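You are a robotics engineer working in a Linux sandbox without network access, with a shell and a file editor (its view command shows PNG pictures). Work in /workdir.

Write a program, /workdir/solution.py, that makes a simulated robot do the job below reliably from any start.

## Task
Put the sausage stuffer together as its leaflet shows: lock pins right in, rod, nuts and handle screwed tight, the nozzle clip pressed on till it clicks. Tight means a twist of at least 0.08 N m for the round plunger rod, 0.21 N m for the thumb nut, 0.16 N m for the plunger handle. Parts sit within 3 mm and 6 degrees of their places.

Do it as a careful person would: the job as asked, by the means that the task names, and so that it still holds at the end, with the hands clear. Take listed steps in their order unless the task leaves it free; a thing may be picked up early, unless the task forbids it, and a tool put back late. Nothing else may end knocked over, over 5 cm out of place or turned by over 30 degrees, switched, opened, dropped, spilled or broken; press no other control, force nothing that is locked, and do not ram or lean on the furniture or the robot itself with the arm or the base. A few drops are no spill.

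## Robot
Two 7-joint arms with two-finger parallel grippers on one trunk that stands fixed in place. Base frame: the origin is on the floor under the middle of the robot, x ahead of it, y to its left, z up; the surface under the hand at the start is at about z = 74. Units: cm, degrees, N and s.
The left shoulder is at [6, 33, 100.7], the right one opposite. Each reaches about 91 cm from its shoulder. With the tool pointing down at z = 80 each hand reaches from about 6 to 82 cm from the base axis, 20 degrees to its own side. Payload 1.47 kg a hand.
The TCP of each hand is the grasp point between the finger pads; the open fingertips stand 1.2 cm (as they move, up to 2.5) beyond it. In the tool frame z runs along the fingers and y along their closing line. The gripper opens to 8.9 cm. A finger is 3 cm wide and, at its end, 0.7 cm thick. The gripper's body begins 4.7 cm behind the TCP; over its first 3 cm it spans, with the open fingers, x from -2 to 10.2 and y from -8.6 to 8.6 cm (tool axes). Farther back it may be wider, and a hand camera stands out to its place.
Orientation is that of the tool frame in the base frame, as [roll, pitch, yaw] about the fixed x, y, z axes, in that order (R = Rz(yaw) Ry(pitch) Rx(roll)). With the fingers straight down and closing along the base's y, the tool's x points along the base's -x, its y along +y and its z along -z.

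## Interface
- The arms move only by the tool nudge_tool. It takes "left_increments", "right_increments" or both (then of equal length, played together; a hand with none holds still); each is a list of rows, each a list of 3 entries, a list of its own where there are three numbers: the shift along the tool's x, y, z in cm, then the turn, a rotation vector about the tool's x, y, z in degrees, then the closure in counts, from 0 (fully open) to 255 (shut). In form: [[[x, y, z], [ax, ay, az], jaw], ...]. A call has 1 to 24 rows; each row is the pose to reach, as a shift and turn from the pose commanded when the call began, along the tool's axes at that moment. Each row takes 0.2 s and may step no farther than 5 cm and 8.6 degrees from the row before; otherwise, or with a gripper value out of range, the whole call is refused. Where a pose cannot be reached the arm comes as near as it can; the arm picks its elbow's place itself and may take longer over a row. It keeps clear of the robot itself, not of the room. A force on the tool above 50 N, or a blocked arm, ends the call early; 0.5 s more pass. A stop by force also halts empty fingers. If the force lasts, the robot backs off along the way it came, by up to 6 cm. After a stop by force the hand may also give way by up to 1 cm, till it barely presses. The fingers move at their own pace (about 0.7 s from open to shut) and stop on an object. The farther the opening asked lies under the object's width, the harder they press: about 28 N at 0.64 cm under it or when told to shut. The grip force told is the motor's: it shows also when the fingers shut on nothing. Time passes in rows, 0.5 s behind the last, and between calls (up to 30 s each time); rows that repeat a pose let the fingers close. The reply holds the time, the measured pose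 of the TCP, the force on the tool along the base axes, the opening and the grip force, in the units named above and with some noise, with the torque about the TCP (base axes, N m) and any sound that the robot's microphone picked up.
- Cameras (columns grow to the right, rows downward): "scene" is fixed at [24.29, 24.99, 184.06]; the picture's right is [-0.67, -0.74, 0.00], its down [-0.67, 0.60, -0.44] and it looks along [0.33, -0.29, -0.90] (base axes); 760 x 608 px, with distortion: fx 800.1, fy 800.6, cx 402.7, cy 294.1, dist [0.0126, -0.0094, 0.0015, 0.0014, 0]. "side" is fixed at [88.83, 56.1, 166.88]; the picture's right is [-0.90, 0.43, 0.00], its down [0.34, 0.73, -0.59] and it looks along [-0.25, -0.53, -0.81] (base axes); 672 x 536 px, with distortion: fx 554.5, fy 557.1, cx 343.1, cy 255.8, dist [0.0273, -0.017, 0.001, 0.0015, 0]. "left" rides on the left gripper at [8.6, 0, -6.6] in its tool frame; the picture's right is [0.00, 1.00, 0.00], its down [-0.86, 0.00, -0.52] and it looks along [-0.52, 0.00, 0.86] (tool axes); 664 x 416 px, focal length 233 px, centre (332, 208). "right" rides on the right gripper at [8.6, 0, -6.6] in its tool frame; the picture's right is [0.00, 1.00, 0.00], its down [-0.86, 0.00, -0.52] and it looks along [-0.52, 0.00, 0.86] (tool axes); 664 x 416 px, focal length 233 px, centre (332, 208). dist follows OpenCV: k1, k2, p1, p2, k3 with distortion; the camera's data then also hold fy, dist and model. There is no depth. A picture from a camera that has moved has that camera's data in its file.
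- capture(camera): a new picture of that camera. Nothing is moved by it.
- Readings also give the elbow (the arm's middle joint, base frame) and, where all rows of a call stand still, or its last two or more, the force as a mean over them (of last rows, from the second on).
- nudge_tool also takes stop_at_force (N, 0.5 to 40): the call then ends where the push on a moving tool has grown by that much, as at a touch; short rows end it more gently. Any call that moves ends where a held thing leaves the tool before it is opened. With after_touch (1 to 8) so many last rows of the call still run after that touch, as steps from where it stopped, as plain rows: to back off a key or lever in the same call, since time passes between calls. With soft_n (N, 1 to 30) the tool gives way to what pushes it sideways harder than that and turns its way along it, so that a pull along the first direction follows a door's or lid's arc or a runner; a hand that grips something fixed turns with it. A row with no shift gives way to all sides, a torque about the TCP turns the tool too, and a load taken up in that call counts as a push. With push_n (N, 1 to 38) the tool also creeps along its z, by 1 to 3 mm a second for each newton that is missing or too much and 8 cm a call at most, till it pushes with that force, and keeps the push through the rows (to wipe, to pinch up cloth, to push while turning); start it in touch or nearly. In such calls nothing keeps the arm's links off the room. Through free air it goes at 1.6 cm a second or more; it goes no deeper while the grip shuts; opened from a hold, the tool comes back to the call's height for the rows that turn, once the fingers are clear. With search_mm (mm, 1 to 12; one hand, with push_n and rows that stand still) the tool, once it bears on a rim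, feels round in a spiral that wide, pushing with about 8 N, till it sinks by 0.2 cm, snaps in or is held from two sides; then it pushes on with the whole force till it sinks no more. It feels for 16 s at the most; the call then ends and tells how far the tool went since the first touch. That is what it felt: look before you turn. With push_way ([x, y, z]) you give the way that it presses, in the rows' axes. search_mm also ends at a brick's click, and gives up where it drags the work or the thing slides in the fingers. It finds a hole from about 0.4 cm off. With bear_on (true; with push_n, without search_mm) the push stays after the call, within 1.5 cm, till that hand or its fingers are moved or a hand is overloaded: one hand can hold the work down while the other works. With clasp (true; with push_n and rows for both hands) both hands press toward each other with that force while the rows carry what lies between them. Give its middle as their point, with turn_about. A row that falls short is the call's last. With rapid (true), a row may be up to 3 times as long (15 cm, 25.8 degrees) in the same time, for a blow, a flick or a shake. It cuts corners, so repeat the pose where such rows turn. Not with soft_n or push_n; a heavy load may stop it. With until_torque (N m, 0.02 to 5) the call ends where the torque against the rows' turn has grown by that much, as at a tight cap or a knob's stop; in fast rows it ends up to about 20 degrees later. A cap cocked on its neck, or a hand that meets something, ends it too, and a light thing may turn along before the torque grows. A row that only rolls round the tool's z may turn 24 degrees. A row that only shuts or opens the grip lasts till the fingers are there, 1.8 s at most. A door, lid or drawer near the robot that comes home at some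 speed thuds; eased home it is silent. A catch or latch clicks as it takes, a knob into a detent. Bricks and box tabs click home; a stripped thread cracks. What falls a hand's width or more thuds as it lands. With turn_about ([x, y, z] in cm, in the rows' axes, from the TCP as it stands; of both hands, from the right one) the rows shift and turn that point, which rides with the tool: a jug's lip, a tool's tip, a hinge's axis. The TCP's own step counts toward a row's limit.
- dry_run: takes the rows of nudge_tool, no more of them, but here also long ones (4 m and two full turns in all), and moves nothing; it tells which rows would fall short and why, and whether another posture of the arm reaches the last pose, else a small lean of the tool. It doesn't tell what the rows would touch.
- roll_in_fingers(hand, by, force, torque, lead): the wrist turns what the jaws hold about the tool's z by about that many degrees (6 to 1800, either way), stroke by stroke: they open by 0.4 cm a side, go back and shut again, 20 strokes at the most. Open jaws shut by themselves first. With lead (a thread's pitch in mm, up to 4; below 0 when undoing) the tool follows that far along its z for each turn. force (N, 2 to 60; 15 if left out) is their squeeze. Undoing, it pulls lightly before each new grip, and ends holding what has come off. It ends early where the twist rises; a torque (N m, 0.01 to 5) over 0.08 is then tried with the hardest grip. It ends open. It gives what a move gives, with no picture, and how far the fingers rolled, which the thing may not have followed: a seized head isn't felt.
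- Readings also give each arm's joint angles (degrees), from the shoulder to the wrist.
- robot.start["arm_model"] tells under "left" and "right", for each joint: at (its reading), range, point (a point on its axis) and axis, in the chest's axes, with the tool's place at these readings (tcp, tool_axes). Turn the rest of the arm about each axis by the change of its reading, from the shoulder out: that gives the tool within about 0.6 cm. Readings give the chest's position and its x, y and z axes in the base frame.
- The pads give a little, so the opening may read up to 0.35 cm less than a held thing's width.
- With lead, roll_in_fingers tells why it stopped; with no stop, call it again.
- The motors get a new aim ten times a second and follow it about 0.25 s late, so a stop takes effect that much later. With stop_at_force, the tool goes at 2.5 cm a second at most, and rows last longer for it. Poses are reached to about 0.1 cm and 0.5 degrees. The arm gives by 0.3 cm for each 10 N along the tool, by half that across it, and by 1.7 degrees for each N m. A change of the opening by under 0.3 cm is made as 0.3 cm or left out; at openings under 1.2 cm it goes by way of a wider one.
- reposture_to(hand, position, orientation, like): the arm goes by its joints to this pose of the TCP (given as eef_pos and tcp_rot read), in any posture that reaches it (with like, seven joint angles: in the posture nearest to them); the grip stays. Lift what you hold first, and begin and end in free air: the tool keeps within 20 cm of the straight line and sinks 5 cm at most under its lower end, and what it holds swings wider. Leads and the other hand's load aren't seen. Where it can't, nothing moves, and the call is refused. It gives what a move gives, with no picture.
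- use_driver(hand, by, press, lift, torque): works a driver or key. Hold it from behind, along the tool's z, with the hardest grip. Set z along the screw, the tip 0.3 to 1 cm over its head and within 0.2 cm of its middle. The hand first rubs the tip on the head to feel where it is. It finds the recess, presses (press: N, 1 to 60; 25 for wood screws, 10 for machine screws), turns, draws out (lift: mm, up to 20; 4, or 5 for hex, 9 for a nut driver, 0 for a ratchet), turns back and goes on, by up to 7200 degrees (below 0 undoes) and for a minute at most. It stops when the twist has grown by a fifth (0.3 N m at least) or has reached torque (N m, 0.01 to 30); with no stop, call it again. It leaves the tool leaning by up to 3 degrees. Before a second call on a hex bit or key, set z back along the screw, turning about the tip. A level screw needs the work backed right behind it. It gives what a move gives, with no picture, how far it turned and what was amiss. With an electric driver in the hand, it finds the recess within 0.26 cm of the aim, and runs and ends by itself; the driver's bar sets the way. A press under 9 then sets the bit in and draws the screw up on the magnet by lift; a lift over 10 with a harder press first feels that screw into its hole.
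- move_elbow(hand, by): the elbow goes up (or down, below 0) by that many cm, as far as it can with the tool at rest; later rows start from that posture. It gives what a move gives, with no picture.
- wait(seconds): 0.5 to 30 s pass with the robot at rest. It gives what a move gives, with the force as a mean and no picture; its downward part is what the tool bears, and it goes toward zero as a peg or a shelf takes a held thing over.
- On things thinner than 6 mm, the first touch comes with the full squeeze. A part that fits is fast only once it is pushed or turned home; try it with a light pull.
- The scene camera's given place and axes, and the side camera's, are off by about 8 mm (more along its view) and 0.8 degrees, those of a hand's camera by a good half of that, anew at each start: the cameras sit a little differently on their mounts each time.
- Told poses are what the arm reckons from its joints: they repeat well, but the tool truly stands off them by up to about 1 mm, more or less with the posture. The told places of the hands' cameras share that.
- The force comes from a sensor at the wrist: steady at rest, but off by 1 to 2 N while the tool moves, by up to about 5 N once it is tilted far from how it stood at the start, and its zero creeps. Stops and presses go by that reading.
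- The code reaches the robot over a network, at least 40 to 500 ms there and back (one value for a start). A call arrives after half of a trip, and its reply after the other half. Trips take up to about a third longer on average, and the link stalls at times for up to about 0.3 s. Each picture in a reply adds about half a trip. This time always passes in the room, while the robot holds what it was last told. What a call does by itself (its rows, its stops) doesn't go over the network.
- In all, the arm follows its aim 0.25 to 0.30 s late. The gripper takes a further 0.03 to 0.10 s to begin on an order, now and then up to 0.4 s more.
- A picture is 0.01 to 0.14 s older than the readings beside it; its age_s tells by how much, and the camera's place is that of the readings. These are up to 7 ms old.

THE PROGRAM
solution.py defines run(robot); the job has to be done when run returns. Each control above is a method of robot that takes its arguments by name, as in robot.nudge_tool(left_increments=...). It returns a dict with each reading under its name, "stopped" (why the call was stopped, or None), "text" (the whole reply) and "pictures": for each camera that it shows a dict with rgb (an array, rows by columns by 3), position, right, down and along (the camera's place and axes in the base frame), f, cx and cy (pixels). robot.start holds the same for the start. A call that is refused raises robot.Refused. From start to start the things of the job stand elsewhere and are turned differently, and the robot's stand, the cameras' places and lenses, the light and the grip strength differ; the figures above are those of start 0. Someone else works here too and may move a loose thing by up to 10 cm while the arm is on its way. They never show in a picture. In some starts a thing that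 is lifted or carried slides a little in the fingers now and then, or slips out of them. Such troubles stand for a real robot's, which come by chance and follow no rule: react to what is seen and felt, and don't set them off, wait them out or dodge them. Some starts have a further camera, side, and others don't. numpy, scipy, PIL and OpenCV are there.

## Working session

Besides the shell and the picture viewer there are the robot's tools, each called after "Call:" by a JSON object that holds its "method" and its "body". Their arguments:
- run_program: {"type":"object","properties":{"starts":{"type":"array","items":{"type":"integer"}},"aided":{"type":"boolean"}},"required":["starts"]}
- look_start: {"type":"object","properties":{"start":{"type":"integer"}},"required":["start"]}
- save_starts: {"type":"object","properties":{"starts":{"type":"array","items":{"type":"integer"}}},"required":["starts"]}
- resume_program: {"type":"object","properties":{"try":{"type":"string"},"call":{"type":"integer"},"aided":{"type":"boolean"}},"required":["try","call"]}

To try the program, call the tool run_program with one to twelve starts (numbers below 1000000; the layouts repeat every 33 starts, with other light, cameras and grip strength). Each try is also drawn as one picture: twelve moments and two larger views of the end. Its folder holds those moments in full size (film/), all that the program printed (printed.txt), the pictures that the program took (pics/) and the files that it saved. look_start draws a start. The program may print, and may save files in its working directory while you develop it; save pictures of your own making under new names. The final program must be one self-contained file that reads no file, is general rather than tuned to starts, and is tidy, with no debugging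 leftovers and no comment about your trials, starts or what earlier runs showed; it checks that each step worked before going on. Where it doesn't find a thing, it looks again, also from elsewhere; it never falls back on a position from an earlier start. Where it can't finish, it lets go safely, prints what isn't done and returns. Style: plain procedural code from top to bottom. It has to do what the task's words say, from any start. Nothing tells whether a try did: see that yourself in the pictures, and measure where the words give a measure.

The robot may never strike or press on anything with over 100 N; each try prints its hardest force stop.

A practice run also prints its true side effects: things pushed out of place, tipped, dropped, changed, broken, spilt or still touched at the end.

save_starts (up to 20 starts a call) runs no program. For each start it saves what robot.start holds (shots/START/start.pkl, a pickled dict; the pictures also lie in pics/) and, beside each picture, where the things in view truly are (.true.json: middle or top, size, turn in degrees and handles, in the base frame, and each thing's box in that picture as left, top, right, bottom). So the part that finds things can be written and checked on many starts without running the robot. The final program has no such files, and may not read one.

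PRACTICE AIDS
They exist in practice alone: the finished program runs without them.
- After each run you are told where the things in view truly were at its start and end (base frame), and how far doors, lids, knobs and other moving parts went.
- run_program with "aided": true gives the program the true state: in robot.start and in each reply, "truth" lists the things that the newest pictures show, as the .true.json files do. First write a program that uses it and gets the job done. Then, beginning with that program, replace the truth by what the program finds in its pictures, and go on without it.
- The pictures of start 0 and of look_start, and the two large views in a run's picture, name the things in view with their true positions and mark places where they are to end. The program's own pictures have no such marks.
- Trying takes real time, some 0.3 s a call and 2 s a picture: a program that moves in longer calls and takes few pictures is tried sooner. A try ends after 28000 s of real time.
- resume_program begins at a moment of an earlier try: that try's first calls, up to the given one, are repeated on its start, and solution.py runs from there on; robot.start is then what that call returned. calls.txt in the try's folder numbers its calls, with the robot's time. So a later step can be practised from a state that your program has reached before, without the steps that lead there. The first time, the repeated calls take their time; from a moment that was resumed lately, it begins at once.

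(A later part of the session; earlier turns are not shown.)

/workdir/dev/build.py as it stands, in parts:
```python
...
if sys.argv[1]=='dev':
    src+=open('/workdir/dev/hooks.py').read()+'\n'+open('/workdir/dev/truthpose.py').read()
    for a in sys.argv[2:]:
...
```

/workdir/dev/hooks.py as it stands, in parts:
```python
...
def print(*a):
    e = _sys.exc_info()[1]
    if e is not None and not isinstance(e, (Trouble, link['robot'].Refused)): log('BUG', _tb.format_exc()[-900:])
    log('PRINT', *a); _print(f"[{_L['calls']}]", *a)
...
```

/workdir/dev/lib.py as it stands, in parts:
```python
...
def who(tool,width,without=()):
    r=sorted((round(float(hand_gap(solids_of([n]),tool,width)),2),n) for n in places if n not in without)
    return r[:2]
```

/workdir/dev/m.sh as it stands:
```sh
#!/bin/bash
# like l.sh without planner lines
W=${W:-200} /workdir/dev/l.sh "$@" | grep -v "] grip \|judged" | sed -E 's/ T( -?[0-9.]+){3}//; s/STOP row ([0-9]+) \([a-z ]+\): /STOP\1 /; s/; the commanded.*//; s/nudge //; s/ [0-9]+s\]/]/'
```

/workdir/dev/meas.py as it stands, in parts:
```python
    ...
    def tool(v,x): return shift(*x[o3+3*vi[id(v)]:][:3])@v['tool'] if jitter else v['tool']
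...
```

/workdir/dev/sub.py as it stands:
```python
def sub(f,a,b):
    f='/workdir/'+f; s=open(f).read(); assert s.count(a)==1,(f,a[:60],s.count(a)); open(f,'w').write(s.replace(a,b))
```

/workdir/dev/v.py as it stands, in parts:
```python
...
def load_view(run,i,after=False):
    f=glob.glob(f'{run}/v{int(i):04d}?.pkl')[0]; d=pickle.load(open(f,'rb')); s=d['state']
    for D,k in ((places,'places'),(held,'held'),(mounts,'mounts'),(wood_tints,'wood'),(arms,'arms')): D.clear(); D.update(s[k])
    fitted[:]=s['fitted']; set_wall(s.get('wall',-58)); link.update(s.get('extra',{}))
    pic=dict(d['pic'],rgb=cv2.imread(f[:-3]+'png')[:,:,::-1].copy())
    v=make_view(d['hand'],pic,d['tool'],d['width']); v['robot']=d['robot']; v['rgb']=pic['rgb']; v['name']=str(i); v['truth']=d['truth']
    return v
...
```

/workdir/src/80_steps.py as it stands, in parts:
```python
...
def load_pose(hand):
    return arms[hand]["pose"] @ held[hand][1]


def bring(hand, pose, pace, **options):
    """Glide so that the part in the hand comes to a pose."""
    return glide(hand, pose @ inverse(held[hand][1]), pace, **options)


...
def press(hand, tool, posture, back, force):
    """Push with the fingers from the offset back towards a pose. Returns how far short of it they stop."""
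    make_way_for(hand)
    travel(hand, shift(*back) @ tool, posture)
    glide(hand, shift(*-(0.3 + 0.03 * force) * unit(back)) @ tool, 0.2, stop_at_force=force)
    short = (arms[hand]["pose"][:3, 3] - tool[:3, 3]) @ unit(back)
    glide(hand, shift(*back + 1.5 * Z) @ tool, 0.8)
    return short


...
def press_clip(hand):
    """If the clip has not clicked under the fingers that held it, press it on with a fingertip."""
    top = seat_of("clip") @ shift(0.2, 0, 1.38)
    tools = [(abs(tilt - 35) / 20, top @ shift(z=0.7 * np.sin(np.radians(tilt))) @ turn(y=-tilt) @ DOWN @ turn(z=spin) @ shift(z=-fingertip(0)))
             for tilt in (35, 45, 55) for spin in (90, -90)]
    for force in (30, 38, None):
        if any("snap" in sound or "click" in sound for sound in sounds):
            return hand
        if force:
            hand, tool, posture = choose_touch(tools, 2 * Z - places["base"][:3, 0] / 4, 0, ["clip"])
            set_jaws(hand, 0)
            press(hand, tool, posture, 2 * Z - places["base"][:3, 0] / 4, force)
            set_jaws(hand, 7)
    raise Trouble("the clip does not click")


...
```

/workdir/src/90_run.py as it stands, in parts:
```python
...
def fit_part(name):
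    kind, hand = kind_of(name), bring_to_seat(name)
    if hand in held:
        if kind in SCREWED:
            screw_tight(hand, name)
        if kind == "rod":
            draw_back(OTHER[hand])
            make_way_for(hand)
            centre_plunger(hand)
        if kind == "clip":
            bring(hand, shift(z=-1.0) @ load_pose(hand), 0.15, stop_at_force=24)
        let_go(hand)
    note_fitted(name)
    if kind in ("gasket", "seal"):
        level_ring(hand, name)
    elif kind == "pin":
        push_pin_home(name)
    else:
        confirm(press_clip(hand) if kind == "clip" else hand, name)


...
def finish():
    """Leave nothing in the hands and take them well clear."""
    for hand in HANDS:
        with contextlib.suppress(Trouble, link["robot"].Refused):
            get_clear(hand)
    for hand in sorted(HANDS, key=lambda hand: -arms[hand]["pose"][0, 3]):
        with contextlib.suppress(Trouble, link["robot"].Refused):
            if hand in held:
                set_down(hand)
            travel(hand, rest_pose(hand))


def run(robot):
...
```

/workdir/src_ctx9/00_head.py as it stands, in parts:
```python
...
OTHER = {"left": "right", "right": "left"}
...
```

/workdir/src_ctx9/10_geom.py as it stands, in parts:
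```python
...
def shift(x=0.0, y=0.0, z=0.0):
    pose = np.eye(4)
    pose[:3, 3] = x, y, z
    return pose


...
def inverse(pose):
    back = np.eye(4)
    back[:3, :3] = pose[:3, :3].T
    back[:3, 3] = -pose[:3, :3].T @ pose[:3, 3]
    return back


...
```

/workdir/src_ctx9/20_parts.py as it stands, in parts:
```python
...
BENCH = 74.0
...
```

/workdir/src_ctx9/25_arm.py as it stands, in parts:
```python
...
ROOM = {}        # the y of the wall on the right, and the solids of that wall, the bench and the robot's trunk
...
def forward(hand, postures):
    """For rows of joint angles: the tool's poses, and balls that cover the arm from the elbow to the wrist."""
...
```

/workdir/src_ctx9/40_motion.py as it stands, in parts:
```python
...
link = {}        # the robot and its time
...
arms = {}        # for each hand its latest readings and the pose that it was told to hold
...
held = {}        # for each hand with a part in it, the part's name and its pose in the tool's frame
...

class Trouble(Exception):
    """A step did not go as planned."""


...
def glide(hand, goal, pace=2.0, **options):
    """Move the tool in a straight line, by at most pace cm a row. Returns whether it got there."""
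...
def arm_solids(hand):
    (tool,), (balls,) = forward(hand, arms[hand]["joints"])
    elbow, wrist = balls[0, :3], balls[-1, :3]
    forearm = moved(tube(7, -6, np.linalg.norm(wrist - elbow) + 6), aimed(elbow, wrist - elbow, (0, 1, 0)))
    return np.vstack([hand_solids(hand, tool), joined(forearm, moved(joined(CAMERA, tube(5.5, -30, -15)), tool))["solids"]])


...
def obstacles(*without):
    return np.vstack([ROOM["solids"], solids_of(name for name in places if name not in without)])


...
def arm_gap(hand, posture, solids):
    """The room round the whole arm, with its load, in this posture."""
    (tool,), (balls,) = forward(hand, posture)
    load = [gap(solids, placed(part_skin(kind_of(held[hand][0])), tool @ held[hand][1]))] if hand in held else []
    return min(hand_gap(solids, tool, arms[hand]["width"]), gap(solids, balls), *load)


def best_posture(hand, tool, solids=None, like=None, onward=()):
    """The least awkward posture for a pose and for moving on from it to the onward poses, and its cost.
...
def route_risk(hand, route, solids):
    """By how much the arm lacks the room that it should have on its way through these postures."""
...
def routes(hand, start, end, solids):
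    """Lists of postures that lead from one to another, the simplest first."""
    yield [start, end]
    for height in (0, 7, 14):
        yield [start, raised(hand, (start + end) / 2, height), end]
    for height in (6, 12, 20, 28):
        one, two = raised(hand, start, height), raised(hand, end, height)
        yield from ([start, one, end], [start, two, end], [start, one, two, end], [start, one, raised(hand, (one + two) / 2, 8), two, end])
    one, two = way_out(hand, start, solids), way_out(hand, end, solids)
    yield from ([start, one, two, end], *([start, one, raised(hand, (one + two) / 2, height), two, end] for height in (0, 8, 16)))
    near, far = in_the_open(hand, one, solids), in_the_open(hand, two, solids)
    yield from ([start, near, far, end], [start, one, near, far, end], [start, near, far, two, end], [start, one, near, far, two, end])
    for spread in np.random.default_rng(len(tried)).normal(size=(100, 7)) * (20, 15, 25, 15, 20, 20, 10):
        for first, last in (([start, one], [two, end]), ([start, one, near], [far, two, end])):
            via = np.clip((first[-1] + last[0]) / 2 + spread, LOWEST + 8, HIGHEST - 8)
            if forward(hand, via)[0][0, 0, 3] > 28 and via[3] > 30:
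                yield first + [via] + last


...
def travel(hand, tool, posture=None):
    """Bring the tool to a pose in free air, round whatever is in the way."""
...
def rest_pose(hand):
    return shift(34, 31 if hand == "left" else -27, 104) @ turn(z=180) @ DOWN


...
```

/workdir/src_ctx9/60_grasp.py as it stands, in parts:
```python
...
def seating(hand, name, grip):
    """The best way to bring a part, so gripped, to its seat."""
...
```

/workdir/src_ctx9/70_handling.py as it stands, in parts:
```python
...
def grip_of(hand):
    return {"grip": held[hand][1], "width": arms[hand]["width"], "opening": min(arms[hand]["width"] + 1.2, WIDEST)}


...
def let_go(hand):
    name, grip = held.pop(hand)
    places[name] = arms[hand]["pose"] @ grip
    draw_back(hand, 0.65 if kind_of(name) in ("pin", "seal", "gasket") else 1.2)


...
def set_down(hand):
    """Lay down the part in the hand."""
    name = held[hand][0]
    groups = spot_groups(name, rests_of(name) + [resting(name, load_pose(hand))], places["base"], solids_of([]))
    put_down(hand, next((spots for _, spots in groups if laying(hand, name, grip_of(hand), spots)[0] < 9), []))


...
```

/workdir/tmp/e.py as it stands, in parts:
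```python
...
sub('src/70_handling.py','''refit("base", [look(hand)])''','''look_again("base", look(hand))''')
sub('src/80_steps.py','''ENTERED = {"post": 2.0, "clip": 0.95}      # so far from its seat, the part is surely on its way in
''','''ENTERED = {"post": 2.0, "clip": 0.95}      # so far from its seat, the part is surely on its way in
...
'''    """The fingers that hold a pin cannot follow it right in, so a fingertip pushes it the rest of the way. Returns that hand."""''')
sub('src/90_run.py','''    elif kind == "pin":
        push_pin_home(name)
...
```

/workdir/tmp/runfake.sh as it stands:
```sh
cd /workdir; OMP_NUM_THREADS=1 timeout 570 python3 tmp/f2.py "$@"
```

View /workdir/tmp/a.png

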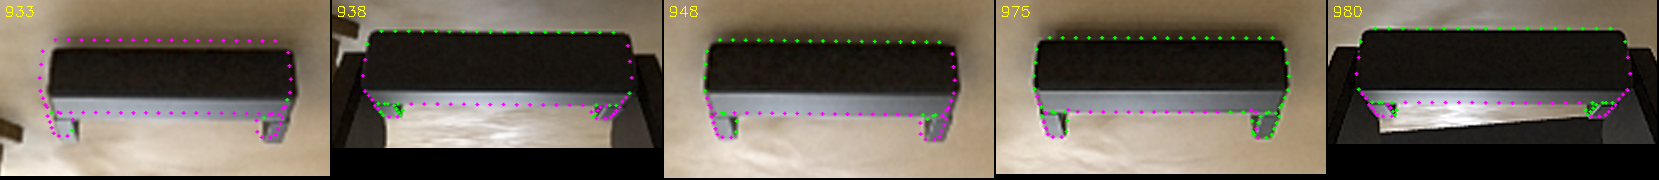

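```bash
cd /workdir && for f in runs/04[12]_start*/log.txt; do awk '/CHECKPOINT clip/{p=1} p&&(/stop_at_force.: (24|30|38)/||/heard/)' $f | sed -E "s/^\[([0-9]+).*\{'stop_at_force': ([0-9]+)\}.* F ([-0-9. ]+) T.* w ([0-9.]+) .*ey [0-9-]+(.*)/saf\2 F \3 \5/" | sed 's/STOP row.*asked/STOP/' | tr -s ' ' | tr '\n' '|' | cut -c1-200; echo; done | grep saf
```

```text
saf24 F -4.2 2.5 12.1 |saf30 F -7.4 3.7 18.9 |saf38 F -9.5 4.9 22.3 ['heard: snap']|
saf24 F -2.5 1.6 16.1 |saf30 F -8.1 4.8 20.7 ['heard: snap']|
saf24 F -7.4 3.1 11.3 |saf30 F -6.4 -3.9 17.4 |saf38 F -9.7 -5.2 22.1 ['heard: snap']|
saf24 F -1.2 0.6 8.2 |saf30 F -8.5 -4.1 17.7 ['heard: snap']|
saf24 F -1.8 2.3 13.8 |saf30 F -7.2 4.9 19.6 ['heard: snap']|
saf24 F -2.2 2.4 18.3 |saf30 F -8.1 6.3 18.9 |saf38 F -9.3 7.4 22.6 ['heard: snap']|
saf24 F -0.8 2.7 15.6 |saf30 F -8.0 -3.1 16.5 |saf38 F -11.7 -6.1 21.1 ['heard: snap']|
saf24 F -2.1 3.5 16.1 |saf30 F -7.7 4.7 18.6 ['heard: snap']|
saf24 F -2.0 -1.8 15.2 |saf30 F -5.3 3.2 17.3 |saf38 F -9.9 5.7 22.9 ['heard: snap']|
saf24 F -7.3 3.2 17.7 |saf30 F -7.5 2.6 18.5 |saf38 F -9.1 4.1 20.8 ['heard: snap']|
saf24 F -4.9 4.9 18.9 |saf30 F -7.5 3.1 18.3 |saf38 F -8.6 4.5 20.5 ['heard: snap']|
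saf24 F -4.0 4.9 16.3 |saf30 F -7.1 3.5 18.2 |saf38 F -9.2 4.7 21.1 ['heard: snap']|
saf24 F -7.5 2.3 14.8 |saf30 F -8.7 4.8 19.7 ['heard: snap']|
saf24 F -4.9 4.2 21.0 ['heard: snap']|
saf24 F -5.2 -2.8 16.0 |saf30 F -9.4 -5.1 18.6 |saf38 F -11.1 -6.6 21.3 ['heard: snap']|
saf24 F -6.1 3.4 14.8 |saf30 F -8.1 5.2 15.4 ['heard: snap']|
saf24 F -6.0 5.9 18.9 ['heard: snap']|
```

```bash
cd /workdir && python3 - <<'E'
exec(open('/workdir/dev/sub.py').read())
sub('src/90_run.py','bring(hand, shift(z=-1.0) @ load_pose(hand), 0.15, stop_at_force=24)','bring(hand, shift(z=-1.7) @ load_pose(hand), 0.15, stop_at_force=24)')
sub('src/80_steps.py','(0.3 + 0.03 * force)','(0.2 + 0.055 * force)')
sub('src/80_steps.py','for force in (30, 38, None):','for force in (25, 30, 36, None):')
E
cat > tmp/nw.py <<'E'
exec(open('/workdir/dev/v.py').read().split("if __name__")[0])
import warnings; warnings.filterwarnings('ignore')
v=load_view('/workdir/runs/042_start14',938); h='left'
print({k:a['pose'][:3,3].round() for k,a in arms.items()},arms[h]['joints'],ROOM['wall'])
solids=np.vstack([obstacles(),arm_solids(OTHER[h])])
print('start gap',arm_gap(h,arms[h]['joints'],solids),who(arms[h]['pose'],arms[h]['width']))
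_,goal,q=seating(h,'clip',grip_of(h)); tool=shift(-1.8,0,3.4)@goal@inverse(held[h][1]); end=best_posture(h,tool,solids,q)[0]
print(tool.round(1),end.round(),arm_gap(h,end,solids),who(tool,arms[h]['width']))
R=[(route_risk(h,r,solids),len(r),r) for r in routes(h,arms[h]['joints'],end,solids)]; R.sort(key=lambda r:r[0]); print(np.round([r[:2] for r in R[:8]],2).tolist(),len(R))
r=R[0][2]
for a,b in zip(r,r[1:]):
    print('leg',a.round(),forward(h,a)[0][0][:3,3].round())
    for p in np.linspace(a,b,8):
        T,B=forward(h,p); print('   ',T[0][:3,3].round(),round(arm_gap(h,p,solids),1),round(arm_gap(h,p,arm_solids('right')),1),round(arm_gap(h,p,ROOM['solids']),1),who(T[0],5.9)[0])
E
OMP_NUM_THREADS=1 python3 tmp/nw.py; dev/m.sh 042_start14 927 933 | cut -c1-150
```

```text
{'left': array([61., 36., 79.]), 'right': array([ 34., -27., 104.])} [  0.5  53.2  -0.2  66.5  -8.7  89.3 -15.2] -48.40000000000009
start gap 2.1976502384144827 [(2.19, 'cradle'), (3.45, 'rack')]
[[ 0.5 -0.   0.9 47.9]
 [-0.  -1.  -0.   7.2]
 [ 0.9  0.  -0.5 83.8]
 [ 0.   0.   0.   1. ]] [ 30.  36.  27. 141.  58. -69. -16.] 2.16144526824253 [(2.69, 'base'), (2.9, 'barrel')]
[[0.0, 5.0], [0.75, 5.0], [1.05, 5.0], [1.72, 4.0], [2.04, 5.0], [2.04, 6.0], [2.04, 7.0], [2.04, 7.0]] 204
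leg [  0.  53.  -0.  66.  -9.  89. -15.] [61. 36. 79.]
    [61. 36. 79.] 2.2 4.0 2.2 (2.2, 'cradle')
    [61. 36. 80.] 2.9 4.0 3.0 (2.9, 'cradle')
    [62. 36. 80.] 3.4 4.0 3.9 (3.66, 'cradle')
    [62. 36. 81.] 4.0 4.0 4.0 (4.0, 'barrel')
    [62. 36. 82.] 4.0 4.0 4.0 (4.0, 'barrel')
    [63. 36. 83.] 4.0 4.0 4.0 (4.0, 'barrel')
    [63. 36. 84.] 4.0 4.0 4.0 (4.0, 'barrel')
    [63. 36. 85.] 4.0 4.0 4.0 (4.0, 'barrel')
leg [  0.  56.   2.  52. -10. 101. -16.] [63. 36. 85.]
    [63. 36. 85.] 4.0 4.0 4.0 (4.0, 'barrel')
    [64. 34. 84.] 4.0 4.0 4.0 (4.0, 'barrel')
    [64. 32. 84.] 4.0 4.0 4.0 (4.0, 'barrel')
    [65. 32. 84.] 4.0 4.0 4.0 (4.0, 'barrel')
    [65. 32. 85.] 4.0 4.0 4.0 (4.0, 'barrel')
    [65. 34. 85.] 4.0 4.0 4.0 (4.0, 'barrel')
    [63. 37. 85.] 4.0 4.0 4.0 (4.0, 'barrel')
    [59. 41. 83.] 3.0 4.0 4.0 (2.96, 'cradle')
leg [-37.  17.  24. 128.  56.  24.  -5.] [59. 41. 83.]
    [59. 41. 83.] 3.0 4.0 4.0 (2.96, 'cradle')
    [58. 37. 82.] 3.3 4.0 3.5 (3.34, 'cradle')
    [57. 34. 81.] 3.0 4.0 3.0 (4.0, 'barrel')
    [56. 30. 81.] 3.5 4.0 3.5 (4.0, 'barrel')
    [55. 27. 82.] 3.7 4.0 4.0 (3.71, 'crossbar')
    [53. 24. 84.] 3.5 4.0 4.0 (3.47, 'crossbar')
    [51. 20. 87.] 3.0 4.0 4.0 (3.04, 'post 1')
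    [48. 16. 90.] 2.9 4.0 2.9 (4.0, 'barrel')
leg [ 23.  13.  23. 159.  50. -58. -12.] [48. 16. 90.]
    [48. 16. 90.] 2.9 4.0 2.9 (4.0, 'barrel')
    [48. 15. 89.] 3.1 4.0 3.1 (3.27, 'barrel')
    [48. 13. 88.] 2.5 4.0 3.2 (2.48, 'barrel')
    [48. 12. 88.] 2.0 4.0 3.3 (2.0, 'barrel')
    [48. 11. 87.] 1.9 4.0 3.3 (1.87, 'barrel')
    [48.  9. 86.] 1.9 4.0 3.3 (1.96, 'barrel')
    [48.  8. 85.] 2.0 4.0 3.1 (2.34, 'barrel')
    [48.  7. 84.] 2.2 4.0 2.9 (2.69, 'base')
[927] machine moved 0.04 0.05 0.02 -0.00 0.00 -0.08 share 0.79
[927] refit nozzle 52.01 7.07 78.04 | 0.0 -2.2 -1.8 moved -0.07 -0.00 -0.12 share 0.91
[927] CHECKPOINT clip
[928] l 1r j45  46.40 3.79 83.75 | 149.2 12.5 171.3 F -0.1 0.1 1.4 w 7.3 0.2
[933] refit clip 60.65 36.50 74.80 | 18.0 90.0 0.0 moved -0.38 -0.07 0.01 share 0.58
[933] again clip 60.65 36.50 74.80 | 18.0 90.0 0.0 share 0.58 [('nozzle clip', [60.9, 36.5, 74.7], 72.0, 90, [74.0, 75.4])]
```

```bash
cd /workdir && python3 - <<'E'
exec(open('/workdir/dev/sub.py').read())
sub('src/40_motion.py','np.random.default_rng(len(tried)).normal(size=(100, 7))','CHANCE.normal(size=(100, 7))')
sub('src/40_motion.py','''

class Trouble(Exception):''','''CHANCE = np.random.default_rng(0)


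class Trouble(Exception):''')
sub('src/90_run.py','''        with contextlib.suppress(Trouble, link["robot"].Refused):
            if hand in held:
                set_down(hand)
            travel(hand, rest_pose(hand))
''','''        with contextlib.suppress(Trouble, link["robot"].Refused):
            if hand in held:
                set_down(hand)
        with contextlib.suppress(Trouble, link["robot"].Refused):
            if hand in held:
                glide(hand, shift(z=BENCH - arms[hand]["pose"][2, 3]) @ arms[hand]["aim"], 0.5, stop_at_force=3)
                let_go(hand)
            travel(hand, rest_pose(hand))
''')
sub('dev/hooks.py','> 3900','> 4500')
E
sed -n 8,18p src/40_motion.py; grep -h "short" runs/042_start*/log.txt | head -0; bash tmp/runfake.sh 27 28 && python3 dev/build.py dev
```

```text
places = {}      # the pose of each thing that lies or stands somewhere
held = {}        # for each hand with a part in it, the part's name and its pose in the tool's frame
lost = {}        # for each part whose place is not known, where it was last
fitted = []      # the parts that are on the base
tried = []       # the grips that have been tried in this step, so that another one is preferred next
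dead_ends = []   # the parts and hands that found no way to a seat, so that the other hand is preferred next
CHANCE = np.random.default_rng(0)


class Trouble(Exception):
    """A step did not go as planned."""
28 cpu33 pin1:l0 vpin pin2:l1 vpin vnut |56,7| barrel:r6 pin1:l4 !pin 1 is not on its seat.! !'pin 1'.! !'pin 1'.! !'pin 1'.! !'pin 1'.! !'pin 1'.! !'pin 1'.! !'pin 1'.! FAIL pin 1
27 cpu41 clip:l0 vcli pin1:l0 vpin pin2:l0 vpin vcro |56,5| barrel:r6 pin1:l3 !pin 1 is not on its seat.! !'pin 1'.! !'pin 1'.! !'pin 1'.! !'pin 1'.! !'pin 1'.! !'pin 1'.! !'pin 1'.! FAIL pin 1
2496 lines
```

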